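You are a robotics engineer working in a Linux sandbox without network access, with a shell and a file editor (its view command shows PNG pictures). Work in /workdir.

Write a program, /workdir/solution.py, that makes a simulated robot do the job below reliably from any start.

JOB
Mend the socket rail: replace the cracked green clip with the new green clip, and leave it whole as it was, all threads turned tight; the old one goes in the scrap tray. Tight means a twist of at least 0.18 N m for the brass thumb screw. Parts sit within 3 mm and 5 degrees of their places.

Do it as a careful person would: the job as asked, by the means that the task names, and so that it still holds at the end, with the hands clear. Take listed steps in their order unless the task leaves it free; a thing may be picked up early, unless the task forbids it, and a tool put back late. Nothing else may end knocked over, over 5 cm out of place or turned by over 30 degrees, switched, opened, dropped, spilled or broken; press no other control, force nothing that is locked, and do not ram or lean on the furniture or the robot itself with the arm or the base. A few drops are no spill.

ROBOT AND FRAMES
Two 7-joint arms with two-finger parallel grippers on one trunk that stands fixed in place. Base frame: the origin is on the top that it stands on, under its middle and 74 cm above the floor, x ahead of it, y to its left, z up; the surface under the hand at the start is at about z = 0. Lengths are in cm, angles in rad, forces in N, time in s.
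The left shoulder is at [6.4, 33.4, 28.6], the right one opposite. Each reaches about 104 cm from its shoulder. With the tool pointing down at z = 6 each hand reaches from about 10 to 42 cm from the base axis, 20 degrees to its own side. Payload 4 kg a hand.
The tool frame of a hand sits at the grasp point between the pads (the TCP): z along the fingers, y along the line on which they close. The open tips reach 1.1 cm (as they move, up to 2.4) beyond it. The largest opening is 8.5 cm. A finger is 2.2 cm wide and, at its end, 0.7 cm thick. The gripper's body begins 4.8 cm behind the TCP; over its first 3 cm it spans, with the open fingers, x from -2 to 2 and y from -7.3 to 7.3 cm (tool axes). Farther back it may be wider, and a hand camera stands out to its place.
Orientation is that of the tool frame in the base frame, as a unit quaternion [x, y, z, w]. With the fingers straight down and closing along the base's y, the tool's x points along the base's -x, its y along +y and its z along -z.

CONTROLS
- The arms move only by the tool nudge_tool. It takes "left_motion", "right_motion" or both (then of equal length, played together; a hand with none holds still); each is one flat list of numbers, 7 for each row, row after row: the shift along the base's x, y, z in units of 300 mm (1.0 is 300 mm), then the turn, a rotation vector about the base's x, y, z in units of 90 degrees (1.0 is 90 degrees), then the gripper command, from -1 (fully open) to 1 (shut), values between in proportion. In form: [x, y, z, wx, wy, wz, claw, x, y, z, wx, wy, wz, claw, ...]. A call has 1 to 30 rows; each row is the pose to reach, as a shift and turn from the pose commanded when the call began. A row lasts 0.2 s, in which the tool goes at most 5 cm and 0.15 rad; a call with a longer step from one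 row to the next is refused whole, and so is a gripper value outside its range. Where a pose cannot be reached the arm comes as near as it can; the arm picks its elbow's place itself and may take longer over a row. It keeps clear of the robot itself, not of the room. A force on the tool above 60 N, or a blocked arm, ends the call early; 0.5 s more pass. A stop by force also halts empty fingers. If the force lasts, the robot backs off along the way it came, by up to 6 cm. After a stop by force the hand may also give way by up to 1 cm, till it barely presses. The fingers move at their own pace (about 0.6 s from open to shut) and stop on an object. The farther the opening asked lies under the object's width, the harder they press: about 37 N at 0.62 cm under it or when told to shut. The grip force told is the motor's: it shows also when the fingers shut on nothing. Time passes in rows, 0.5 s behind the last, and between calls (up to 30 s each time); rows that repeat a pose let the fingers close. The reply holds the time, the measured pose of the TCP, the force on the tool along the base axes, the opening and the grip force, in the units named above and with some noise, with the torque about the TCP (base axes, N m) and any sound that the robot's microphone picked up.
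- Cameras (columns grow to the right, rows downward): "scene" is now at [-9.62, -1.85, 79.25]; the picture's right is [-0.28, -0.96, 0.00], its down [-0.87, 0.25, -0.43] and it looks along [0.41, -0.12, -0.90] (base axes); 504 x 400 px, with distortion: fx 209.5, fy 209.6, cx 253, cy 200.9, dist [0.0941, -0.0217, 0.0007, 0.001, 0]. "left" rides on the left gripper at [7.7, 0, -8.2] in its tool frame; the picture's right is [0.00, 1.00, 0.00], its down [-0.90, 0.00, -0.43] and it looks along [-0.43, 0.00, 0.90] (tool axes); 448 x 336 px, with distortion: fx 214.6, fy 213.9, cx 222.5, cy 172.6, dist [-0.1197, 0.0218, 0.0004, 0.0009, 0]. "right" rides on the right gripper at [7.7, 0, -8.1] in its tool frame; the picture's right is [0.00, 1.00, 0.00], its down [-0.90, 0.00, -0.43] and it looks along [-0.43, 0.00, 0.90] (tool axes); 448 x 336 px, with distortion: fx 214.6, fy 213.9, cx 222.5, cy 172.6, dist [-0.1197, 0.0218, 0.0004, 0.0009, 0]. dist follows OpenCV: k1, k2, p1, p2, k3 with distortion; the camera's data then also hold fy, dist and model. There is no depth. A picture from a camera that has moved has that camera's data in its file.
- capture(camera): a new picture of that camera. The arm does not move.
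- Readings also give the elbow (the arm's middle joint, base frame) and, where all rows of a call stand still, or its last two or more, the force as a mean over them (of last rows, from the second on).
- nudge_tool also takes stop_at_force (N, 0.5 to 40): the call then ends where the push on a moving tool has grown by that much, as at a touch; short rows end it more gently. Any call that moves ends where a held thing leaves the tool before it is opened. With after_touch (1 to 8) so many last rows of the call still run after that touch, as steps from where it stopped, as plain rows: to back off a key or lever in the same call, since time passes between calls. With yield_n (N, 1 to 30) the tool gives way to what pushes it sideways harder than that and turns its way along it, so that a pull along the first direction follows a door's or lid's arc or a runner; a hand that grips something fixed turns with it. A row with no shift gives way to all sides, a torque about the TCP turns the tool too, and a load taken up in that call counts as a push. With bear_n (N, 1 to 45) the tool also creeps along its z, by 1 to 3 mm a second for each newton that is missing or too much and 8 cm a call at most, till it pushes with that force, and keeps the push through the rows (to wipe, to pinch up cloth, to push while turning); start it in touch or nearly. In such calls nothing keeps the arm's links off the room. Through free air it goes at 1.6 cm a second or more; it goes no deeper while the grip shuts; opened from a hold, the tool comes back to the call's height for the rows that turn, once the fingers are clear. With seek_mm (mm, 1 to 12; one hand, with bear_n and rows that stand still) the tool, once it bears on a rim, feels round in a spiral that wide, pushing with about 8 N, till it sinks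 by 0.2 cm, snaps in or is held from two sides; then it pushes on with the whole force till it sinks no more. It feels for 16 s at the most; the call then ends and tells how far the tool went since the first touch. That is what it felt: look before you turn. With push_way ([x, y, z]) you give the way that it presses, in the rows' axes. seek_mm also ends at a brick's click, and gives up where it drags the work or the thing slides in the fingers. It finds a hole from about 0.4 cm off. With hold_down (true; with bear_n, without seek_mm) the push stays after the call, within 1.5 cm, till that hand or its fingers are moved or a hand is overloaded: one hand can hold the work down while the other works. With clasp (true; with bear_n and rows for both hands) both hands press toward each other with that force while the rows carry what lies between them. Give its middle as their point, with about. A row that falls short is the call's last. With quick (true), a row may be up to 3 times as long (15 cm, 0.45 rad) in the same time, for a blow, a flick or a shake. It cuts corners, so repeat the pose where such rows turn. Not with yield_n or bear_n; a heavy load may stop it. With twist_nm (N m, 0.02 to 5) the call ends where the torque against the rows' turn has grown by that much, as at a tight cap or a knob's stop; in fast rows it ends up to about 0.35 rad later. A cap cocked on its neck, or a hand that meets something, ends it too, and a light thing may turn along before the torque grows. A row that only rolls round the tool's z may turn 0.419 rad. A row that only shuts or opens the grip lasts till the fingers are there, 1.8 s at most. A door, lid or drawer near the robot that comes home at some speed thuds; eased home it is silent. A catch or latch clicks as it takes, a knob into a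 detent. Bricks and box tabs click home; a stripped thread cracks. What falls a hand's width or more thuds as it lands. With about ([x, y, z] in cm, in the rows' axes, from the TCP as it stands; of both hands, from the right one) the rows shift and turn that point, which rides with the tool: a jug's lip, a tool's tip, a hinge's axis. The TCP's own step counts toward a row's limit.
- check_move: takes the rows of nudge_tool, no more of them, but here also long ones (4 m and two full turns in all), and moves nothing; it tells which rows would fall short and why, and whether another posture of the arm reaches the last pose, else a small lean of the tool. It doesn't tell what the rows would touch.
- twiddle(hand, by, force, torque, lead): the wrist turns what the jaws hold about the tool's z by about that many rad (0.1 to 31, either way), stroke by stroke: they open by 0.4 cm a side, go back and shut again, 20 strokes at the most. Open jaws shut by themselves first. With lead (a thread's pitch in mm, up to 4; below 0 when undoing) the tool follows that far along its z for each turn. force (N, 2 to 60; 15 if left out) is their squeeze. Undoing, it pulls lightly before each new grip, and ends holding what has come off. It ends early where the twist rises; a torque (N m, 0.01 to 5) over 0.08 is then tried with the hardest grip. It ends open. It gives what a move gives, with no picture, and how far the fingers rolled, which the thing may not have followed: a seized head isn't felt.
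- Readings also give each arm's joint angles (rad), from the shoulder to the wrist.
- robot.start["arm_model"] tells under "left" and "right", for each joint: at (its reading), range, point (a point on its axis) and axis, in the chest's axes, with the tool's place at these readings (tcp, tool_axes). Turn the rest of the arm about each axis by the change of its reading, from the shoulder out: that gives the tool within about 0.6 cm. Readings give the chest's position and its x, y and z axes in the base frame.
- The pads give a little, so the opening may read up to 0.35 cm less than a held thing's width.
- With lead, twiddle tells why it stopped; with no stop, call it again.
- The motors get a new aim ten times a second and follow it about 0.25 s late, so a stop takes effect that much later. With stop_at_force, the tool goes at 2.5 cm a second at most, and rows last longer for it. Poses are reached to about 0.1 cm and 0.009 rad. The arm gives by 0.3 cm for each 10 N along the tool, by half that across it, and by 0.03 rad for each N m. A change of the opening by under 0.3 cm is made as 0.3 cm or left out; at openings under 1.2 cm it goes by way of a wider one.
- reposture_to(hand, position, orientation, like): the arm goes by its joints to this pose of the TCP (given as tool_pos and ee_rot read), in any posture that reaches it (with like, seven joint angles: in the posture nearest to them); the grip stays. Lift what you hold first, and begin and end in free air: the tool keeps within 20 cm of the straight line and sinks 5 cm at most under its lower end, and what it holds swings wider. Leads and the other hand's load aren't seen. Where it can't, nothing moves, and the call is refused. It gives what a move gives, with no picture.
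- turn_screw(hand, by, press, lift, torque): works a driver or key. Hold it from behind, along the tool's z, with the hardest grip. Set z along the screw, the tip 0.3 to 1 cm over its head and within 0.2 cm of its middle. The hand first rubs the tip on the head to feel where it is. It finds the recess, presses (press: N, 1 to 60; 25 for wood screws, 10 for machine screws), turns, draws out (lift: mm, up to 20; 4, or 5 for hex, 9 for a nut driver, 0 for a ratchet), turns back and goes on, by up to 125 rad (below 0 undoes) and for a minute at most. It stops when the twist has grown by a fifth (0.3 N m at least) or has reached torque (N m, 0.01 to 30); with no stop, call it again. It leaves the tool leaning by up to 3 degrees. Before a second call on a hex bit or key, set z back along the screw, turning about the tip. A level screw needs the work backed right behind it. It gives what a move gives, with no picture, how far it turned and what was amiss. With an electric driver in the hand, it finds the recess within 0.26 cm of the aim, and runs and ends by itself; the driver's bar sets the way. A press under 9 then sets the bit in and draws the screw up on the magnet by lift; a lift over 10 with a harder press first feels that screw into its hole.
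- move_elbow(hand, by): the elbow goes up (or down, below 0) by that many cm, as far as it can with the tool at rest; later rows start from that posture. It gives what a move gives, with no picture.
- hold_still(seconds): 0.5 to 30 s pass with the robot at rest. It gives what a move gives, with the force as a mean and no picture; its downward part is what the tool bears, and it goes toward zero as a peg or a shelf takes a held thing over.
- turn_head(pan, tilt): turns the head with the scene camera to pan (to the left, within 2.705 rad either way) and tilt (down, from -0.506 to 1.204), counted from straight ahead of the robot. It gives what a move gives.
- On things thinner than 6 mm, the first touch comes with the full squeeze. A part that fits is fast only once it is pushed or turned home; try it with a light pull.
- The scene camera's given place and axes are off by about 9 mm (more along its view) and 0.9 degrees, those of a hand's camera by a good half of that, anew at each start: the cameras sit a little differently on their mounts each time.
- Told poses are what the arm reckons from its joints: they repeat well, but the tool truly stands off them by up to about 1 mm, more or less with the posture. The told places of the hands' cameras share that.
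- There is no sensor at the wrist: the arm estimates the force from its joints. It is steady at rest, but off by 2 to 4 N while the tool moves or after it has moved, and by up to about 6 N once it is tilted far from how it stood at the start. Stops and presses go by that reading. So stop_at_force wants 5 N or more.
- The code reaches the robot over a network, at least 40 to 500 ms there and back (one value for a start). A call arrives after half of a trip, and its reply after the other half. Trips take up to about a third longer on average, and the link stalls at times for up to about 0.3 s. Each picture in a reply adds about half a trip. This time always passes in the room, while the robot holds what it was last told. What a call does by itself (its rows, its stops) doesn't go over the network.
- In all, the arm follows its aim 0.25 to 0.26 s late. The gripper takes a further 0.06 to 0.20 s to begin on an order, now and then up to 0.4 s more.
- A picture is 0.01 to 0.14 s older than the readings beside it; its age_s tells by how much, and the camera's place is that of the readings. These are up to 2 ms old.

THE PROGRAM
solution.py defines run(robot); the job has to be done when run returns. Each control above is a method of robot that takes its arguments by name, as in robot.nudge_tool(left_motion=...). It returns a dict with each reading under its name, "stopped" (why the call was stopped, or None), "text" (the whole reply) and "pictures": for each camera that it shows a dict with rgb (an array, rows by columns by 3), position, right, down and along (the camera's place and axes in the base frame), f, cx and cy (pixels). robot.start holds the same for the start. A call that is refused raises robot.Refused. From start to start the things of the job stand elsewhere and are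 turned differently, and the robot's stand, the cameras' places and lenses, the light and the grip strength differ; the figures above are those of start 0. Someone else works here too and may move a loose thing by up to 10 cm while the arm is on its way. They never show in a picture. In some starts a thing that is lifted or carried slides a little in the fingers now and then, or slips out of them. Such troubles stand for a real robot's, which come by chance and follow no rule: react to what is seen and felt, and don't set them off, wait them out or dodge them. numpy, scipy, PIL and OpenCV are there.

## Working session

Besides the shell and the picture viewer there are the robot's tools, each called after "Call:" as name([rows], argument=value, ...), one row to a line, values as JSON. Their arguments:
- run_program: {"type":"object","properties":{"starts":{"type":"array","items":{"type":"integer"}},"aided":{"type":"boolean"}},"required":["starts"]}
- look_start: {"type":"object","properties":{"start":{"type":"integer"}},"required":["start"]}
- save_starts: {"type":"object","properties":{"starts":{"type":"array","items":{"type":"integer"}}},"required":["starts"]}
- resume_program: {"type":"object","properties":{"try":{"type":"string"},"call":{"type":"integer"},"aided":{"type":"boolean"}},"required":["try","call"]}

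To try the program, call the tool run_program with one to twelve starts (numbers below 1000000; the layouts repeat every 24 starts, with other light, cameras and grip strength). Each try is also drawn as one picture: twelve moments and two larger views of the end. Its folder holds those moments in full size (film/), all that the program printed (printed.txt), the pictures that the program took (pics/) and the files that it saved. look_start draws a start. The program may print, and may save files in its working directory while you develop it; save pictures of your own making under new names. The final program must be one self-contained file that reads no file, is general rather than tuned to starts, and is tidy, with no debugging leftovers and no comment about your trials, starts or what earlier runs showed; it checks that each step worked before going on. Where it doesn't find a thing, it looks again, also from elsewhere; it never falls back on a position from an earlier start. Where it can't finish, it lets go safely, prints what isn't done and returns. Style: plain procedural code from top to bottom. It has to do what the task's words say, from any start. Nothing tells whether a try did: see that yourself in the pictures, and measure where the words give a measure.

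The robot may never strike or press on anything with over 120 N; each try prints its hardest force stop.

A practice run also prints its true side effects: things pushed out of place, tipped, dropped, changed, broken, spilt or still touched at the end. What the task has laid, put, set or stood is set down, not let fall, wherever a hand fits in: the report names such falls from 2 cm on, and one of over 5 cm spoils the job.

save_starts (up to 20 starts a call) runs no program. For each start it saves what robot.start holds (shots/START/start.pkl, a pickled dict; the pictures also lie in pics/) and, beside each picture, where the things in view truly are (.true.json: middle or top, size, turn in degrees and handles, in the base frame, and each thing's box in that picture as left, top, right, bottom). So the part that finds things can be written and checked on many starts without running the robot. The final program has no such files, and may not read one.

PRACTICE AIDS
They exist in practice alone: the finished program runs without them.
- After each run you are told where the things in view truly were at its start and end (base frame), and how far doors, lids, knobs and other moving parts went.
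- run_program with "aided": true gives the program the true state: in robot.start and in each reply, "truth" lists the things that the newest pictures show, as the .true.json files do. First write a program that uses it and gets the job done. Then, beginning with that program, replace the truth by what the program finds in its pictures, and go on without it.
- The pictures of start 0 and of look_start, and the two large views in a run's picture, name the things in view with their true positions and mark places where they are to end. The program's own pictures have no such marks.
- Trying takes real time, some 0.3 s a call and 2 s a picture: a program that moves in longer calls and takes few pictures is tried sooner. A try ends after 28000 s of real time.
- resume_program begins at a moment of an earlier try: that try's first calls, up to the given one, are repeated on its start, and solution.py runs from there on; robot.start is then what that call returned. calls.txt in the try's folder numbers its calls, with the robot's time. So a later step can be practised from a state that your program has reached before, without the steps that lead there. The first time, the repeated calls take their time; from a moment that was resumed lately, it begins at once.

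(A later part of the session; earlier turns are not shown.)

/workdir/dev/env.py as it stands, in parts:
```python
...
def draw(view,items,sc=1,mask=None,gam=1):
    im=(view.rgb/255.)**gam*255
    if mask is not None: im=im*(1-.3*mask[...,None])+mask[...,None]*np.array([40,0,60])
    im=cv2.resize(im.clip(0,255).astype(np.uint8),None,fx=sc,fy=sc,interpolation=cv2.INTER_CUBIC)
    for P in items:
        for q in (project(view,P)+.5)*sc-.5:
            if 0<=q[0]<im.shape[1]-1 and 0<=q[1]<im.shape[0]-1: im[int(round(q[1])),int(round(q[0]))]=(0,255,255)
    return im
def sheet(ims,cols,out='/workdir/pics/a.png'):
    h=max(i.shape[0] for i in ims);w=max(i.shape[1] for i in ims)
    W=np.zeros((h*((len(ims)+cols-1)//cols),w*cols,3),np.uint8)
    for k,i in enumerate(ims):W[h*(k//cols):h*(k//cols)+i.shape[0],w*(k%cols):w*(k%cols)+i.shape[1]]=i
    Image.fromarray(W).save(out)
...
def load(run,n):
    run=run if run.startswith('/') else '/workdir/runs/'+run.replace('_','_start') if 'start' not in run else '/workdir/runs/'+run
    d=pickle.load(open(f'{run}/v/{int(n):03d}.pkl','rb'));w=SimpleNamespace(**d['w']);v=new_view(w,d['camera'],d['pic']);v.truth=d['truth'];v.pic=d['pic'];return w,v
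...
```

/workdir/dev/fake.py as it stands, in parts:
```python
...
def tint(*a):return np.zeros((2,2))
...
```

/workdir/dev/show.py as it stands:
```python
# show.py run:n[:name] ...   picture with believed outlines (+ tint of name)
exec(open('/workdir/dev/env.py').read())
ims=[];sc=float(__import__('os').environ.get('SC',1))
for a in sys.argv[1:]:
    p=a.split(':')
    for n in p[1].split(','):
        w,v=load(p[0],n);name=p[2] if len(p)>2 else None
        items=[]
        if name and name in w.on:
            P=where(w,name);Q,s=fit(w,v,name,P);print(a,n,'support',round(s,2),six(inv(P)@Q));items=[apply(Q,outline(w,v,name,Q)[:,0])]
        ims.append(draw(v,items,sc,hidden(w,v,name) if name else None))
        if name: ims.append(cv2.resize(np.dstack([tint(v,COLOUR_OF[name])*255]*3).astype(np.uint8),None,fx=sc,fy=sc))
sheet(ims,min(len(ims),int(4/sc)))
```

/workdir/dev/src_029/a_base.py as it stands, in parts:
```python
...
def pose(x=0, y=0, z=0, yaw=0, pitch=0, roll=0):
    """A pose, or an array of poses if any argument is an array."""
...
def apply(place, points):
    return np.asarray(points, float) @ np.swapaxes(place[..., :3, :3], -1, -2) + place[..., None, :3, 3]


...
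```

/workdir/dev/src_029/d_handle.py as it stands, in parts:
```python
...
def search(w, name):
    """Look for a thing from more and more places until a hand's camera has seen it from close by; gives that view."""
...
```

```bash
cd /workdir; sed -n '/STEP fetch/,$p' runs/030_start368/log.txt | cut -c1-165 | head -120
```

```text
 390.0 STEP fetch the new clip call 113
 390.0 CARRY new
 390.0 NOROUTE right
 401.7    #114 nudge r <genexpr>/travel [39.29, 1.92, 22.63] f [0.0, -0.6, 0.4] w 4.72 0.0 sw-5 q7 0.18  
 404.3    #115 nudge r <genexpr>/travel [37.58, -15.72, 31.97] f [1.2, -1.4, 1.3] w 4.72 0.1 sw-2 q7 -0.00  
 406.3    #116 nudge l travel/set_jaws [8.55, 68.86, 15.94] f [0.5, -0.3, 0.5] w 4.72 0.1 sw-11 q7 0.26  
 408.3    #117 nudge l approach/travel [8.61, 56.15, 11.16] f [-0.9, 0.1, -1.0] w 4.72 0.0 sw-12 q7 0.30  
 410.2    #118 nudge l approach/travel [7.3, 47.68, 7.56] f [-0.1, -0.8, -2.0] w 4.72 0.1 sw-13 q7 0.37  
 410.2   see v28 l board ok [0.96] at [30.31, 39.05, 0.0] y-90.3 ERR [0.31, -0.65] dz 0.00 dyaw -0.3 tilt 0
 410.2   see v28 l new ok [0.93] at [-4.53, -24.45, 0.0] y-20.4 ERR [-0.02, -0.1] dz 0.00 dyaw -0.7 tilt 0
 411.9    #120 nudge l take/approach [7.37, 47.59, 7.57] f [-0.1, -0.5, -1.9] w 4.72 0.0 sw-13 q7 0.37  
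 415.3    #121 nudge l take/approach [6.2, 44.39, 2.69] f [-1.0, -1.0, -0.9] w 4.72 0.1 sw-13 q7 0.44  
 415.3 approach new ('left', 180, -34)
 417.2    #122 nudge l take/set_jaws [6.2, 44.41, 2.69] f [-1.0, -1.0, -0.9] w 3.4 36.8 sw-13 q7 0.44  
 417.2   inhand v29
 419.2    #124 nudge l carry/set_down [6.17, 44.37, 3.77] f [-0.5, -1.3, -2.4] w 3.4 36.3 sw-13 q7 0.43  
 421.4    #125 nudge l bring_over/travel [15.05, 41.56, 3.79] f [-2.2, 0.4, -2.1] w 3.4 35.9 sw-8 q7 0.24  
 423.5    #126 nudge l bring_over/travel [21.23, 37.58, 3.69] f [-1.0, -0.3, -3.2] w 3.4 36.5 sw-4 q7 0.13  
 423.5   inhand v30
 425.9    #128 nudge l set_down/lower [21.31, 37.54, 2.68] f [-2.0, -0.7, -1.8] w 3.4 36.4 sw-3 q7 0.16  
 427.9    #129 nudge l withdraw/set_jaws [21.31, 37.54, 2.67] f [-2.0, -0.7, -1.5] w 4.72 0.0 sw-3 q7 0.16  
 429.8    #130 nudge l release/withdraw [21.36, 40.94, 7.66] f [-0.5, -1.5, -2.4] w 4.72 0.0 sw-7 q7 0.01  
 429.8   see v31 l board ok [1.0] at [30.18, 39.05, 0.0] y-90.5 ERR [0.18, -0.65] dz 0.00 dyaw -0.5 tilt 0
 429.8   see v31 l new ok [0.91] at [2.47, -8.82, 0.0] y0.1 ERR [0.04, -0.14] dz 0.00 dyaw -0.5 tilt 0
 429.8 STEP move the socket to the new clip call 131
 429.8 CARRY green socket
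 432.5    #132 nudge l <genexpr>/travel [17.11, 56.87, 12.32] f [-1.1, 0.9, -2.0] w 4.72 0.0 sw-8 q7 0.11  
 434.7    #133 nudge l <genexpr>/travel [8.58, 68.91, 15.96] f [0.0, 0.3, 0.0] w 4.72 0.0 sw-9 q7 0.24  
 436.5    #134 nudge r travel/set_jaws [37.58, -15.72, 31.95] f [1.2, -1.5, 1.2] w 3.51 0.0 sw-2 q7 -0.00  
 439.3    #135 nudge r approach/travel [38.82, 8.58, 21.35] f [1.3, -1.3, 0.3] w 3.51 0.0 sw-7 q7 0.17  
 441.9    #136 nudge r approach/travel [30.08, 27.91, 13.35] f [1.1, -0.2, -0.2] w 3.51 0.0 sw-14 q7 0.28  
 441.9   see v32 r board ok [0.82] at [29.99, 39.06, 0.0] y-90.4 ERR [-0.01, -0.64] dz 0.00 dyaw -0.4 tilt 0
 441.9   see v32 r cracked ok [0.88] at [9.01, -0.01, 2.2] y-0.1 ERR [0.02, -0.05] dz -0.00 dyaw -0.5 tilt 0
 443.6    #138 nudge r take/approach [29.92, 28.54, 13.4] f [-0.1, -1.3, 0.8] w 3.51 0.1 sw-15 q7 0.28  
 447.1    #139 nudge r take/approach [29.93, 29.73, 7.44] f [-0.4, -1.5, 0.9] w 3.51 0.1 sw-15 q7 0.28  
 447.1 approach green socket ('right', 180, 11)
 448.9    #140 nudge r take/set_jaws [29.92, 29.85, 7.52] f [0.6, -1.9, 1.8] w 2.24 31.0 sw-15 q7 0.28  
 448.9   inhand v33
 451.3    #142 nudge r carry/set_down [29.86, 29.8, 9.71] f [0.0, -1.4, -0.2] w 2.24 31.1 sw-15 q7 0.28  
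 453.5    #143 nudge r bring_over/travel [25.82, 33.22, 8.84] f [0.5, -2.7, 0.0] w 2.24 30.8 sw-14 q7 0.21  
 455.4    #144 nudge r bring_over/travel [21.35, 36.34, 7.59] f [0.6, -1.3, 0.4] w 2.24 30.8 sw-14 q7 0.13  
 455.4   inhand v34
 455.4   see v35 r board ok [1.0] at [30.02, 39.06, 0.0] y-90.4 ERR [0.02, -0.64] dz 0.00 dyaw -0.4 tilt 0
 455.4   see v35 r new ok [0.93] at [2.33, -8.74, 0.0] y-0.2 ERR [-0.04, -0.0] dz 0.00 dyaw -0.6 tilt 0
 457.5    #147 nudge r lower/settle [21.27, 36.53, 7.56] f [-0.6, -1.4, 0.1] w 2.24 30.9 sw-14 q7 0.13  
 460.5    #148 nudge r set_down/lower [21.23, 36.56, 5.31] f [-0.2, -0.8, 1.3] w 2.24 31.1 sw-14 q7 0.12  
 462.2    #149 nudge r withdraw/set_jaws [21.22, 36.52, 5.26] f [0.4, 0.0, 1.2] w 3.56 0.0 sw-14 q7 0.12  
 464.0    #150 nudge r release/withdraw [21.26, 35.28, 11.1] f [-0.6, -1.6, 0.2] w 3.56 0.1 sw-14 q7 0.13  
 464.0   see v36 r board ok [1.0] at [30.01, 39.06, 0.0] y-90.3 ERR [0.01, -0.64] dz 0.00 dyaw -0.3 tilt 0
 464.0   see v36 r new ok [0.89] at [2.33, -8.74, 0.0] y-0.7 ERR [-0.04, -0.02] dz 0.00 dyaw -1.0 tilt 0
 464.0 STEP scrap the cracked clip call 151
 464.0 CARRY cracked
 467.5    #152 nudge r approach/travel [29.94, 28.96, 10.73] f [-0.4, -1.0, 0.4] w 3.56 0.1 sw-14 q7 0.27  
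 469.2    #153 nudge r travel/set_jaws [29.94, 28.96, 10.72] f [-0.2, -1.0, 0.4] w 4.75 0.0 sw-14 q7 0.27  
 469.2   see v37 r board ok [1.0] at [30.0, 39.73, 0.0] y-90.4 ERR [0.0, 0.03] dz 0.00 dyaw -0.4 tilt 0
 469.2   see v37 r cracked ok [0.79] at [9.89, -0.03, 2.2] y1.0 ERR [-0.0, -0.26] dz -0.00 dyaw 0.6 tilt 0
 470.9    #155 nudge r take/approach [29.9, 28.8, 10.84] f [0.7, -1.4, 0.4] w 4.75 0.0 sw-15 q7 0.29  
 474.5    #156 nudge r take/approach [29.92, 29.52, 4.75] f [0.6, -1.2, 0.0] w 4.75 0.1 sw-15 q7 0.29  
 474.5 approach cracked ('right', 180, 9)
 476.4    #157 nudge r take/set_jaws [29.91, 29.6, 4.82] f [1.3, -1.5, 0.6] w 3.4 36.3 sw-15 q7 0.29  
 476.4   inhand v38
 478.4    #159 nudge r carry/set_down [29.91, 29.58, 5.89] f [0.9, -1.2, -0.9] w 3.4 36.5 sw-15 q7 0.29  
 482.7    #160 nudge r bring_over/travel [25.32, 30.46, 9.17] f [0.2, -1.4, -0.3] w 3.4 36.6 sw-23 q7 0.57  
 485.2    #161 nudge r bring_over/travel [13.05, 21.63, 7.09] f [0.7, 0.1, 0.1] w 3.4 36.4 sw-29 q7 1.02  
 487.5    #162 move_ r travel/raise_elbow [13.05, 21.65, 7.08] f [-0.5, -0.9, 0.0] w 3.4 36.5 sw-8 q7 1.49  
 489.8    #163 nudge r bring_over/travel [15.94, 10.07, 6.94] f [0.8, -1.1, -0.1] w 3.4 36.7 sw-11 q7 1.79  
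 492.4    #164 nudge r bring_over/travel [16.77, -3.45, 6.84] f [-0.1, -2.0, -0.1] w 3.4 36.7 sw-11 q7 2.19  
 494.7    #165 nudge r bring_over/travel [15.7, -12.9, 6.75] f [-0.1, -0.6, 0.2] w 3.4 36.9 sw-11 q7 2.38  
 494.7   inhand v39
 494.7   see v40 r board MISS [0.0] at [30.0, 39.73, 0.0] y-90.4 ERR [0.0, 0.03] dz 0.00 dyaw -0.4 tilt 0
 494.7   see v40 r tray ok [0.59] at [52.9, -14.47, 0.0] y0.9
 496.8    #168 nudge r lower/settle [15.35, -12.98, 6.75] f [1.7, -0.9, -0.1] w 3.4 36.4 sw-11 q7 2.39  
 500.9    #169 nudge r set_down/lower [15.28, -13.0, 3.18] f [1.2, -1.6, 0.8] w 3.4 36.9 sw-10 q7 2.31 STOP stopped in row 16 (right hand): the force on the tool cha
 500.9 SHORT [0.159, 0.003]
 502.6    #170 nudge r withdraw/set_jaws [15.28, -12.99, 3.17] f [1.4, -1.5, 0.2] w 4.72 0.0 sw-10 q7 2.31  
 504.4    #171 nudge r release/withdraw [16.01, -12.49, 9.11] f [1.1, -1.6, -0.5] w 4.72 0.1 sw-12 q7 2.42  
 504.4   see v41 r board MISS [0.0] at [30.0, 39.73, 0.0] y-90.4 ERR [0.0, 0.03] dz 0.00 dyaw -0.4 tilt 0
 504.4   see v41 r cracked ok [0.84] at [53.01, -14.77, 0.4] y121.5 ERR [-0.07, 0.04] dz 0.00 dyaw 0.1 tilt 0
 504.4 STEP slide the clips on call 172
 504.4 CARRY new
 507.4    #173 nudge r approach/travel [21.44, 3.88, 8.92] f [0.5, -1.0, 0.2] w 4.72 0.0 sw-7 q7 1.69  
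 509.8    #174 nudge r approach/travel [22.8, 24.49, 8.67] f [0.9, -1.8, 0.2] w 4.72 0.0 sw1 q7 0.83  
 512.2    #175 nudge r approach/travel [21.26, 36.72, 8.54] f [0.6, -2.0, 0.1] w 4.72 0.0 sw7 q7 0.24  
 512.2   see v42 r board ok [1.0] at [30.04, 39.71, 0.0] y-90.4 ERR [0.04, 0.01] dz 0.00 dyaw -0.4 tilt 0
 512.2   see v42 r new ok [0.96] at [3.04, -8.7, 0.0] y0.0 ERR [-0.01, -0.02] dz 0.00 dyaw -0.3 tilt 0
 513.9    #177 nudge r take/approach [21.24, 36.83, 8.55] f [0.5, -1.8, -0.7] w 4.72 0.0 sw7 q7 0.25  
 517.4    #178 nudge r take/approach [21.3, 36.74, 2.55] f [0.9, -1.7, -0.3] w 4.72 0.1 sw7 q7 0.27  
 517.4 approach new ('right', 180, 0)
 519.2    #179 nudge r take/set_jaws [21.31, 36.77, 2.57] f [-0.2, -1.9, 2.0] w 3.4 29.8 sw7 q7 0.27  
 519.2   inhand v43
 521.1    #181 nudge r carry/set_down [21.35, 36.75, 3.6] f [-1.0, -1.0, -0.7] w 3.4 29.6 sw6 q7 0.26  
 523.8    #182 nudge r bring_over/travel [25.82, 33.53, 6.87] f [1.5, -1.1, 0.8] w 2.51 0.1 sw7 q7 0.35 STOP stopped in row 8 (right hand): the held thing left the t
 523.8 SHORT [0.073, 0.005]
 523.8 NOTHELD new 2.51
 523.8 NOTHELD new 2.51
 523.8 NOTHELD new 2.51
 523.8 NOTHELD new 2.51
 525.6    #183 nudge r withdraw/set_jaws [25.82, 33.53, 6.86] f [1.4, -1.0, 0.7] w 4.72 0.1 sw6 q7 0.35  
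 527.3    #184 nudge r release/withdraw [25.83, 33.53, 12.83] f [0.2, -0.4, -0.8] w 4.72 0.0 sw6 q7 0.34  
 527.3 SEARCH new
 529.7    #185 nudge r visit/travel [28.67, 31.6, 15.25] f [-0.1, -1.0, -0.7] w 4.72 0.0 sw6 q7 -0.26  
 532.1    #186 nudge r visit/travel [31.91, 29.71, 17.91] f [0.9, -0.4, -0.3] w 4.72 0.1 sw7 q7 -0.97  
 534.2    #187 nudge r visit/travel [34.18, 28.68, 19.57] f [-0.1, -0.8, -0.2] w 4.72 0.0 sw9 q7 -1.35  
 536.2    #188 nudge r travel/set_jaws [34.18, 28.69, 19.56] f [-0.1, -0.9, -0.3] w 8.53 0.0 sw9 q7 -1.35  
 536.2   see v44 r new ok [0.31, 0.69, 0.71, 0.68, 0.68, 0.53, 0.48, 0.65, 0.6] at [6.4, -7.75, 0.0] y-4.3 ERR [-1.28, 0.31] dz 0.60 dyaw -4.7 tilt 122
 539.4    #190 nudge r visit/travel [27.19, 30.53, 12.56] f [0.9, -0.6, 0.4] w 8.53 0.0 sw9 q7 -1.31  
 539.4   see v45 r new ok [0.61, 0.64, 0.63, 0.66, 0.61, 0.57, 0.65, 0.64, 0.62] at [6.12, -7.54, 0.0] y-0.8 ERR [-1.08, 0.6] dz 0.60 dyaw -1.2 tilt 122
 539.4 approach new None
 542.6    #192 nudge r travel/set_jaws [27.19, 30.53, 12.55] f [0.9, -0.7, 0.6] w 5.13 0.0 sw9 q7 -1.31  
 544.6    #193 nudge r approach/travel [23.82, 32.36, 9.81] f [0.9, -1.9, -0.5] w 5.13 0.0 sw14 q7 -1.25  
 546.4    #194 nudge r approach/travel [22.39, 33.75, 8.56] f [1.3, -2.0, 0.3] w 5.13 0.1 sw17 q7 -1.23  
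 546.4   see v46 r board ok [0.99] at [29.96, 39.71, 0.0] y-90.4 ERR [-0.04, 0.01] dz 0.00 dyaw -0.4 tilt 0
 546.4   see v46 r new ok [0.8, 0.74, 0.75, 0.66, 0.66, 0.73, 0.78, 0.43, 0.38] at [6.76, -6.47, 0.0] y0.4 ERR [-0.08, -0.13] dz 0.60 dyaw 0.0 tilt 122
 549.3    #196 nudge r approach/travel [23.45, 32.93, 8.47] f [0.5, -0.8, 0.9] w 5.13 0.1 sw17 q7 -1.17  
 549.3   see v47 r board ok [1.0] at [29.96, 39.7, 0.0] y-90.4 ERR [-0.04, 0.0] dz 0.00 dyaw -0.4 tilt 0
 549.3   see v47 r new ok [0.68, 0.68, 0.68, 0.54, 0.6, 0.16, 0.54, 0.6, 0.68] at [6.74, -6.65, 0.0] y-0.2 ERR [-0.24, -0.11] dz 0.60 dyaw -0.5 tilt 122
 551.4    #198 nudge r take/approach [23.24, 33.02, 8.44] f [1.3, -0.7, -0.2] w 5.13 0.1 sw17 q7 -1.19  
 554.7    #199 nudge r take/approach [23.32, 33.0, 2.54] f [0.6, -1.7, 0.5] w 5.13 0.1 sw16 q7 -1.18  
 554.7 approach new ('right', 90, 0)
 556.7    #200 nudge r take/set_jaws [23.25, 32.95, 2.52] f [0.9, -1.9, 0.6] w 3.81 36.3 sw16 q7 -1.18  
```

```bash
cd /workdir; sed -n '/STEP check/,$p' runs/030_start376/log.txt | cut -c1-165 | head -30; python dev/dist.py 030
```

```text
 823.0 STEP check the rail call 268
 823.0 SEARCH board
 825.6    #269 nudge r visit/travel [37.14, 26.05, 19.62] f [-0.4, 1.0, 0.5] w 3.84 0.0 sw-5 q7 -0.19  
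 827.5    #270 nudge r travel/set_jaws [37.15, 26.05, 19.6] f [-0.4, 1.0, 0.4] w 8.52 0.0 sw-5 q7 -0.19  
 827.5   see v64 r board ok [0.98] at [41.81, 34.31, 0.0] y-132.9 ERR [-0.09, 0.01] dz 0.00 dyaw 0.1 tilt 0
 829.8    #272 nudge r visit/travel [37.51, 26.84, 17.76] f [-1.2, 1.9, 0.4] w 8.52 0.2 sw-5 q7 -0.19  
 829.8   see v65 r board ok [0.96] at [41.83, 34.34, 0.0] y-132.9 ERR [-0.07, 0.04] dz 0.00 dyaw 0.1 tilt 0
 829.8   see v65 r new ok [0.63] at [-4.61, -0.09, 2.2] y-0.1 ERR [-0.1, -0.02] dz -0.00 dyaw 0.0 tilt 0
 829.8   see v65 r orange MISS [0.36] at [-0.81, 0.04, 2.2] y0.0 ERR [-0.08, -0.1] dz -0.00 dyaw 0.1 tilt 0
 829.8 SEARCH orange
 832.6    #274 nudge r visit/travel [39.91, 30.64, 21.34] f [-0.7, 0.6, 0.1] w 8.52 0.1 sw-9 q7 -0.09  
 832.6   see v66 r orange MISS [0.27] at [-0.81, 0.04, 2.2] y0.0 ERR [-0.08, -0.1] dz -0.00 dyaw 0.1 tilt 0
 832.6   see v67 s orange MISS [0.0] at [-0.81, 0.04, 2.2] y0.0 ERR [-0.08, -0.1] dz -0.00 dyaw 0.1 tilt 0
 836.4    #277 nudge r <genexpr>/travel [31.37, 14.3, 18.04] f [0.2, -0.2, 1.4] w 8.52 0.0 sw-8 q7 -0.08  
 838.6    #278 nudge r <genexpr>/travel [26.4, -1.95, 16.11] f [0.1, -0.1, 0.8] w 8.52 0.1 sw-6 q7 -0.03  
 840.7    #279 nudge r <genexpr>/travel [24.99, -15.25, 15.9] f [0.4, 0.0, -0.2] w 8.52 0.1 sw-2 q7 -0.03  
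 843.3    #280 nudge l visit/travel [13.5, 56.14, 19.6] f [-0.1, 1.3, 2.5] w 4.73 0.0 sw8 q7 -0.02  
 845.2    #281 nudge l travel/set_jaws [13.5, 56.14, 19.59] f [-0.2, 1.3, 2.6] w 8.52 0.1 sw8 q7 -0.02  
 845.2   see v68 l orange MISS [0.0] at [-0.81, 0.04, 2.2] y0.0 ERR [-0.08, -0.1] dz -0.00 dyaw 0.1 tilt 0
 845.2   see v69 s orange MISS [0.0] at [-0.81, 0.04, 2.2] y0.0 ERR [-0.08, -0.1] dz -0.00 dyaw 0.1 tilt 0
 848.8    #284 nudge l visit/travel [28.15, 56.96, 19.55] f [-0.8, 1.7, 0.7] w 8.52 0.1 sw13 q7 0.19  
 851.1    #285 nudge l visit/travel [46.35, 49.82, 19.53] f [-0.6, 1.7, 0.7] w 8.52 0.0 sw21 q7 0.45  
 852.8    #286 move_ l travel/raise_elbow [46.3, 49.84, 19.52] f [-0.3, 1.7, 0.7] w 8.52 0.1 sw11 q7 0.67  
 854.9    #287 nudge l visit/travel [56.11, 39.65, 19.59] f [0.2, 2.1, 0.6] w 8.52 0.1 sw18 q7 0.95  
 856.6    #288 move_ l travel/raise_elbow [56.13, 39.65, 19.58] f [0.4, 2.7, 1.8] w 8.52 0.1 sw10 q7 1.19  
 856.6   see v70 l orange MISS [0.0] at [-0.81, 0.04, 2.2] y0.0 ERR [-0.08, -0.1] dz -0.00 dyaw 0.1 tilt 0
 856.6   see v71 s orange MISS [0.0] at [-0.81, 0.04, 2.2] y0.0 ERR [-0.08, -0.1] dz -0.00 dyaw 0.1 tilt 0
 860.4    #291 nudge l visit/travel [48.49, 54.01, 21.44] f [-1.0, 2.2, 0.6] w 8.52 0.1 sw1 q7 0.66  
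 860.4   see v72 l orange MISS [0.08] at [-0.81, 0.04, 2.2] y0.0 ERR [-0.08, -0.1] dz -0.00 dyaw 0.1 tilt 0
 860.4   see v73 s orange MISS [0.0] at [-0.81, 0.04, 2.2] y0.0 ERR [-0.08, -0.1] dz -0.00 dyaw 0.1 tilt 0
030_start360
   MOVED new v30 [ -3.  -17.8   1.4]->[ -7.9 -21.9   1.4]
030_start361
030_start362
030_start363
   MOVED new v28 [45.9 56.2  1.4]->[38.8 51.   1.4]
030_start368
   MOVED board v71 [30.  39.7  1.9]->[30.1 42.3  1.9]
   MOVED blue v71 [29.9 21.5  3.6]->[30.  24.   3.6]
   MOVED orange v71 [30.  25.5  3.6]->[30.1 28.   3.6]
   MOVED board v74 [30.1 42.3  1.9]->[30.1 53.5  1.9]
   MOVED blue v74 [30.  24.   3.6]->[30.1 35.1  3.6]
   MOVED orange v74 [30.1 28.   3.6]->[30.2 39.1  3.6]
030_start369
030_start370
030_start372
030_start373
030_start375
   slide cracked v38 [-0.1  0.   1.2  0. ]->[-0.1 -0.1  1.6  0. ]
030_start376
030_start380
```

```bash
cd /workdir; cat > dev/raw.py <<'E'
# raw.py run:n,n ... plain pictures
exec(open('/workdir/dev/env.py').read())
import os
sc=float(os.environ.get('SC',1));ims=[]
for a in sys.argv[1:]:
    p=a.split(':')
    for n in p[1].split(','):
        w,v=load(p[0],n);ims.append(draw(v,[],sc,gam=.8))
        if len(p)>2: ims.append(cv2.resize(np.dstack([tint(v,p[2])*255]*3).astype(np.uint8),None,fx=sc,fy=sc))
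sheet(ims,min(len(ims),int(os.environ.get('COLS',3/sc))))
E
SC=1.5 python dev/raw.py 030_368:44,45:green 030_376:65:orange; grep -B6 -A3 "held thing" runs/024_start114/log.txt | cut -c1-150
```

```text
 575.2    #218 nudge r take/approach [24.17, 5.01, 8.54] f [-0.6, 0.1, 0.2] w 4.68 0.0 sw-6 q7 -0.18  
 578.6    #219 nudge r take/approach [24.18, 4.97, 2.47] f [-1.2, 1.2, 1.8] w 4.68 0.1 sw-6 q7 -0.20  
 578.6 approach stop ('right', 180, 0)
 580.4    #220 nudge r take/set_jaws [24.18, 5.0, 2.46] f [-0.5, 1.0, 0.8] w 3.39 29.8 sw-6 q7 -0.21  
 580.4   inhand v56
 582.1    #222 nudge r carry/set_down [24.18, 5.04, 4.17] f [0.0, -1.2, -1.9] w 3.39 30.4 sw-6 q7 -0.20  
 584.5    #223 nudge r bring_over/travel [19.77, 12.96, 6.53] f [0.9, -0.9, 0.1] w 2.49 0.0 sw-7 q7 -0.33 STOP stopped in row 10 (right hand): the hel
 584.5 SHORT [0.862, 0.001]
 584.5 NOTHELD stop 2.49
 584.5 NOTHELD stop 2.49
```

View /workdir/pics/a.png

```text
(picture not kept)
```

```bash
cd /workdir; cat dev/xdrop.py; python - <<'E'
exec(open('/workdir/dev/env.py').read())
import re
w,v=load('030_368',45);print(v.truth['green clip']);print(v.truth['green-banded socket'])
# board error along the rail against the hand's distance from the board
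rows=[]
for run in sorted(glob.glob('runs/030_*')+glob.glob('runs/027_*')):
    if '368' in run: continue
    last=None
    for l in open(run+'/log.txt'):
        m=re.search(r'see v(\d+) ([lr]) board ok \[(.*?)\] at (\[.*?\]) y(\S+) ERR (\[.*?\])',l)
        if not m: continue
        d=pickle.load(open(f'{run}/v/{int(m[1]):03d}.pkl','rb'));P=pose(*json.loads(m[4]),np.radians(float(m[5])))
        t=apply(inv(P),[d['w']['told'][d['camera']+'_tool_pos']])[0];e=P[:2,:2].T@json.loads(m[6])
        rows.append((norm(np.maximum(abs(t[:2])-(19.5,4.2),0)),*abs(e)))
rows=np.array(rows)
for a,b in ((0,1),(1,7),(7,12),(12,20),(20,99)):
    r=rows[(rows[:,0]>=a)&(rows[:,0]<b)];print(a,b,len(r),np.percentile(r[:,1],[50,90,100]).round(2),np.percentile(r[:,2],[50,90,100]).round(2))
E
```

```text
# practice only: open the fingers in mid-carry at given board-frame spots, to exercise the recovery
_travel=travel
def travel(w,hand,goal,opening=None):
    held=[n for n in w.on if w.on[n]==hand]
    if held and DROPS.get(held[0]):
        x,y=DROPS[held[0]].pop(0);p=apply(where(w,'board'),[(x,y,0)])[0];T=where(w,hand)
        up=max(0,goal[2,3]-T[2,3]);glide(w,hand,pose(z=up)@T)
        glide(w,hand,pose(*(p-where(w,held[0])[:3,3])[:2])@where(w,hand));j=w.jaws[hand]
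        set_jaws(w,hand,j+1.8);glide(w,hand,pose(z=1.5)@where(w,hand));set_jaws(w,hand,j);_log('DROPPED',held[0]);return False
    return _travel(w,hand,goal,opening)
{'name': 'green clip', 'centre': [23.5, 33.1, 1.5], 'size': [3.8, 3.4, 2.8], 'yaw': -90.0, 'tilt': 122, 'foot_top_z': [-0.6, 3.7]}
{'name': 'green-banded socket', 'centre': [20.8, 33.1, 1.1], 'size': [2.2, 2.2, 3.6], 'yaw': -91.0, 'tilt': 90, 'foot_top_z': [-0.3, 2.5]}
0 1 545 [0.06 0.17 4.31] [0.06 0.14 0.26]
1 7 172 [0.07 0.18 5.66] [0.09 0.2  0.41]
7 12 15 [0.07 0.22 0.38] [0.11 0.21 0.33]
12 20 12 [0.17 0.27 1.  ] [0.2  1.96 2.21]Traceback (most recent call last):
  File "<stdin>", line 17, in <module>
    return _quantile_unchecked(
        a, q, axis, out, overwrite_input, method, keepdims, weights)
    return _ureduce(a,
                    func=_quantile_ureduce_func,
    ...<5 lines>...
                    overwrite_input=overwrite_input,
                    method=method)
    r = func(a, **kwargs)
    result = _quantile(arr,
                       quantiles=q,
    ...<2 lines>...
                       out=out,
                       weights=wgt)
    slices_having_nans = np.isnan(arr[-1, ...])
                                  ~~~^^^^^^^^^
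IndexError: index -1 is out of bounds for axis 0 with size 0
```

```bash
cd /workdir; cat > dev/bigerr.py <<'E'
import sys,re,glob,json,math
for run in sorted(sum([glob.glob('/workdir/runs/'+p+'*') for p in sys.argv[1].split(',')],[])):
    for l in open(run+'/log.txt'):
        m=re.search(r'see v(\d+) ([lr]) (.*?) ok .* ERR (\[.*?\])',l)
        if m and math.hypot(*json.loads(m[4]))>.5: print(run[-12:],l[:140].rstrip())
E
python dev/bigerr.py 027,030 | grep -v start368; for r in runs/030_*; do echo $r $(grep -c SEARCH $r/log.txt) $(grep -o '[a-z]* MISS' $r/log.txt | sort | uniq -c | tr -s ' \n' ' '); done
```

```text
027_start240  400.1   see v32 l cracked ok [0.71, 0.73, 0.82] at [13.17, 0.09, 2.2] y3.5 ERR [1.25, -3.29] dz 0.00 dyaw 3.8 tilt 0
027_start241   30.2   see v6 r board ok [0.44, 0.56] at [36.75, -30.09, 0.0] y-51.7 ERR [3.45, -4.49] dz 0.00 dyaw 0.3 tilt 0
027_start248  447.6   see v28 l board ok [0.94] at [30.44, 38.8, 0.0] y-90.5 ERR [0.44, -1.0] dz 0.00 dyaw 0.5 tilt 0
027_start248  466.5   see v31 l board ok [0.98] at [30.09, 38.8, 0.0] y-90.4 ERR [0.09, -1.0] dz 0.00 dyaw 0.6 tilt 0
027_start248  478.1   see v32 r board ok [0.97] at [29.89, 38.8, 0.0] y-90.5 ERR [-0.11, -1.0] dz 0.00 dyaw 0.5 tilt 0
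027_start248  480.2   see v33 r board ok [0.91] at [29.87, 38.8, 0.0] y-90.4 ERR [-0.13, -1.0] dz 0.00 dyaw 0.6 tilt 0
027_start249  419.4   see v36 l cracked ok [0.69, 0.26, 0.81] at [12.98, 0.17, 2.2] y4.7 ERR [-1.88, -2.59] dz 0.00 dyaw 4.6 tilt 0
027_start252  404.3   see v27 l board ok [0.65] at [29.46, -25.97, 0.0] y-69.6 ERR [1.96, 0.83] dz 0.00 dyaw 6.4 tilt 0
030_start372  404.4   see v34 l board ok [0.66] at [29.6, -25.84, 0.0] y-69.4 ERR [2.0, 0.96] dz 0.00 dyaw 6.6 tilt 0
030_start373  518.6   see v52 r board ok [0.67] at [33.15, 26.37, 0.0] y-119.9 ERR [-2.15, -3.73] dz 0.00 dyaw 0.1 tilt 0
030_start376  864.4   see v74 l orange ok [0.63, 0.18, 0.2, 0.63, 0.77, 0.36, 0.22, 0.41, 0.63] at [-0.24, 0.07, 2.2] y3.2 ERR [-0.45, -0.54] dz 0.00 dya
030_start376  869.1   see v75 l orange ok [0.85] at [-0.24, 0.07, 2.2] y3.2 ERR [-0.38, -0.62] dz 0.00 dyaw 3.2 tilt 0
runs/030_start360 6 3 board MISS 1 new MISS
runs/030_start361 5 3 board MISS
runs/030_start362 5 2 board MISS
runs/030_start363 6 2 board MISS 5 orange MISS
runs/030_start368 9 3 board MISS 3 new MISS 32 orange MISS
runs/030_start369 7 1 blue MISS 1 board MISS 5 orange MISS
runs/030_start370 5 2 board MISS
runs/030_start372 9 3 board MISS 2 screw MISS
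runs/030_start373 10 1 blue MISS 1 board MISS 2 new MISS 15 orange MISS
runs/030_start375 5
runs/030_start376 6 1 board MISS 9 orange MISS
runs/030_start380 5 2 board MISS
```

```bash
cd /workdir; grep -v '#' runs/030_start373/log.txt | sed -n '/STEP slide the clips on/,/STEP put/p' | cut -c1-140; grep -v '#' runs/030_start372/log.txt | grep -B4 -A6 'screw MISS' | cut -c1-140;  grep -v '#' runs/030_start372/log.txt | grep -A14 'see v34 l board' | cut -c1-140; python dev/show.py 030_373:52:board 030_372:34:board 027_248:28:board 027_241:6:board
```

```text
 471.5 STEP slide the clips on call 178
 471.5 CARRY new
 476.2   see v45 r board ok [0.79] at [35.07, 29.97, 0.0] y-119.3 ERR [-0.23, -0.13] dz 0.00 dyaw 0.7 tilt 0
 476.2   see v45 r new ok [0.97] at [6.11, -8.7, 0.0] y-0.5 ERR [-0.08, -0.12] dz 0.00 dyaw 0.1 tilt 0
 481.4 approach new ('right', 180, 0)
 483.1   inhand v46
 489.3   inhand v47
 489.3   see v48 r board ok [0.62] at [35.31, 30.04, 0.0] y-119.9 ERR [0.01, -0.06] dz 0.00 dyaw 0.1 tilt 0
 497.1   see v49 r board ok [1.0] at [35.31, 30.09, 0.0] y-119.9 ERR [0.01, -0.01] dz 0.00 dyaw 0.1 tilt 0
 497.1   see v49 r new ok [0.92] at [9.87, -0.07, 2.2] y0.1 ERR [-0.06, -0.13] dz 0.00 dyaw 0.2 tilt 0
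 497.1 SLIDE new
 499.6   see v50 r board ok [1.0] at [35.28, 30.05, 0.0] y-119.9 ERR [-0.02, -0.05] dz 0.00 dyaw 0.1 tilt 0
 499.6   see v50 r new ok [0.95] at [10.12, -0.05, 2.2] y-0.1 ERR [-0.2, -0.4] dz 0.00 dyaw 0.0 tilt 0
 504.8 approach new ('right', 180, 9)
 506.7   inhand v51
 518.6   see v52 r board ok [0.67] at [33.15, 26.37, 0.0] y-119.9 ERR [-2.15, -3.73] dz 0.00 dyaw 0.1 tilt 0
 518.6   see v52 r new MISS [0.0] at [-4.64, 0.0, 2.2] y0.4 ERR [-2.04, -3.71] dz 0.00 dyaw -0.4 tilt 0
 518.6 SEARCH board
 523.6   see v53 r board ok [0.78, 0.93, 0.95] at [35.23, 30.05, 0.0] y-119.7 ERR [-0.07, -0.05] dz 0.00 dyaw 0.3 tilt 0
 526.2   see v54 r board ok [1.0] at [35.24, 30.08, 0.0] y-119.7 ERR [-0.06, -0.02] dz 0.00 dyaw 0.3 tilt 0
 526.2 SLIDE orange
 531.0   see v55 r board ok [1.0] at [35.29, 30.06, 0.0] y-119.8 ERR [-0.01, -0.04] dz 0.00 dyaw 0.2 tilt 0
 531.0   see v55 r orange ok [0.91] at [14.36, -0.0, 2.2] y0.8 ERR [-0.11, -0.09] dz 0.00 dyaw -0.0 tilt 0
 536.1 approach orange ('right', 180, 0)
 538.1   inhand v56
 550.3   see v57 r board ok [1.0] at [35.2, 29.98, 0.0] y-119.9 ERR [-0.1, -0.12] dz 0.00 dyaw 0.1 tilt 0
 550.3   see v57 r orange ok [1.0] at [-0.9, -0.05, 2.2] y0.2 ERR [0.08, 0.14] dz 0.00 dyaw 0.3 tilt 0
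 550.3 SLIDE blue
 553.6   see v58 r board ok [1.0] at [35.25, 30.05, 0.0] y-119.7 ERR [-0.05, -0.05] dz 0.00 dyaw 0.3 tilt 0
 553.6   see v58 r blue ok [0.89] at [18.23, -0.03, 2.2] y-0.1 ERR [-0.08, -0.07] dz 0.00 dyaw 0.2 tilt 0
 558.6 approach blue ('right', 180, 0)
 560.6   inhand v59
 573.0   see v60 r board ok [1.0] at [35.3, 30.14, 0.0] y-119.8 ERR [-0.0, 0.04] dz 0.00 dyaw 0.2 tilt 0
 573.0   see v60 r blue ok [0.91] at [2.94, -0.08, 2.2] y-0.0 ERR [-0.04, 0.13] dz 0.00 dyaw 0.2 tilt 0
 573.0 STEP put the end stop back call 234
  67.5   see v10 r new ok [0.99] at [-22.46, -16.27, 0.0] y8.4 ERR [-0.15, -0.11] dz 0.00 dyaw -0.2 tilt 0
  71.3   see v11 r new ok [1.0] at [-22.5, -16.23, 0.0] y8.1 ERR [-0.12, -0.06] dz 0.00 dyaw -0.6 tilt 0
  71.3 STEP undo the thumb screw call 44
  77.3   see v12 r board ok [1.0] at [27.59, -26.8, 0.0] y-75.8 ERR [-0.11, 0.0] dz 0.00 dyaw 0.2 tilt 0
  77.3   see v12 r screw MISS [0.52, 0.53, 0.51] at [8.5, -0.0, 1.6] y-0.0 ERR [-0.12, -0.04] dz 0.00 dyaw 0.2 tilt 0
  77.3 SEARCH board
  87.7   see v13 r board ok [0.99] at [27.61, -26.81, 0.0] y-75.7 ERR [-0.09, -0.01] dz 0.00 dyaw 0.3 tilt 0
  89.5   see v14 r board ok [0.98] at [27.61, -26.8, 0.0] y-75.7 ERR [-0.09, 0.0] dz 0.00 dyaw 0.3 tilt 0
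  89.5 SEARCH screw
  91.8   see v15 r screw ok [0.89] at [8.54, 0.12, 1.6] y-11.7 ERR [0.04, -0.05] dz 0.00 dyaw -11.4 tilt 0
  93.6   see v16 r board ok [0.99] at [27.62, -26.81, 0.0] y-75.8 ERR [-0.08, -0.01] dz 0.00 dyaw 0.2 tilt 0
--
 621.5   see v70 l board ok [1.0] at [27.7, -26.94, 0.0] y-76.4 ERR [0.1, -0.14] dz 0.00 dyaw -0.4 tilt 0
 628.8   see v71 l board ok [1.0] at [27.62, -26.98, 0.0] y-76.2 ERR [0.02, -0.18] dz 0.00 dyaw -0.2 tilt 0
 628.8   see v71 l stop ok [0.71, 0.38, 0.47, 0.26, 0.21, 0.55, 0.64, 0.43, 0.49] at [12.56, 0.01, 2.2] y0.2 ERR [0.13, -0.2] dz 0.00 dyaw 0
 628.8   see v72 l board ok [1.0] at [27.62, -26.96, 0.0] y-76.2 ERR [0.02, -0.16] dz 0.00 dyaw -0.2 tilt 0
 628.8   see v72 l screw MISS [0.13] at [13.66, 0.02, 2.2] y0.2 ERR [0.09, -0.06] dz -0.00 dyaw 12.1 tilt 0
 628.8 CARRY stop
 631.4   see v73 l board ok [1.0] at [27.67, -26.92, 0.0] y-76.2 ERR [0.07, -0.12] dz 0.00 dyaw -0.2 tilt 0
 631.4   see v73 l stop ok [0.99] at [12.53, -0.06, 2.2] y0.4 ERR [0.1, -0.17] dz -0.00 dyaw 0.2 tilt 0
 636.1 approach stop ('left', 0, 17)
 637.7   inhand v74
 641.0   inhand v75
 404.4   see v34 l board ok [0.66] at [29.6, -25.84, 0.0] y-69.4 ERR [2.0, 0.96] dz 0.00 dyaw 6.6 tilt 0
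 404.4   see v34 l new ok [1.0] at [-23.83, -15.8, 0.0] y2.1 ERR [0.03, -0.09] dz 0.00 dyaw -0.3 tilt 0
 408.9 approach new ('left', 0, 0)
 410.5   inhand v35
 418.6   inhand v36
 423.9   see v37 l board MISS [0.1] at [29.6, -25.84, 0.0] y-69.4 ERR [2.0, 0.96] dz 0.00 dyaw 6.6 tilt 0
 423.9   see v37 l new ok [0.98] at [5.13, -11.49, 0.0] y-6.7 ERR [0.05, 0.01] dz 0.00 dyaw -0.2 tilt 0
 423.9 STEP move the socket to the new clip call 159
 423.9 CARRY green socket
 428.0   see v38 l board MISS [0.12] at [29.6, -25.84, 0.0] y-69.4 ERR [2.0, 0.96] dz 0.00 dyaw 6.6 tilt 0
 428.0 SEARCH board
 432.4   see v39 l board ok [0.96] at [27.68, -26.89, 0.0] y-76.3 ERR [0.08, -0.09] dz 0.00 dyaw -0.3 tilt 0
 434.2   see v40 l board ok [1.0] at [27.68, -26.85, 0.0] y-76.3 ERR [0.08, -0.05] dz 0.00 dyaw -0.3 tilt 0
 434.2 SEARCH cracked
 440.9   see v41 l cracked ok [0.69] at [9.98, -0.18, 2.2] y-3.9 ERR [-0.13, -0.19] dz 0.00 dyaw -4.1 tilt 0
030_373:52:board 52 support 0.67 [ 4.26 -0.02  0.    0.    0.   -0.02]
030_372:34:board 34 support 0.66 [-0.58  2.15  0.    0.    0.    6.8 ]
027_248:28:board 28 support 0.94 [ 1.03  0.57  0.    0.    0.   -0.09]
027_241:6:board 6 support 0.44 [-0.3  -1.53  0.    0.    0.   -0.43]
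```

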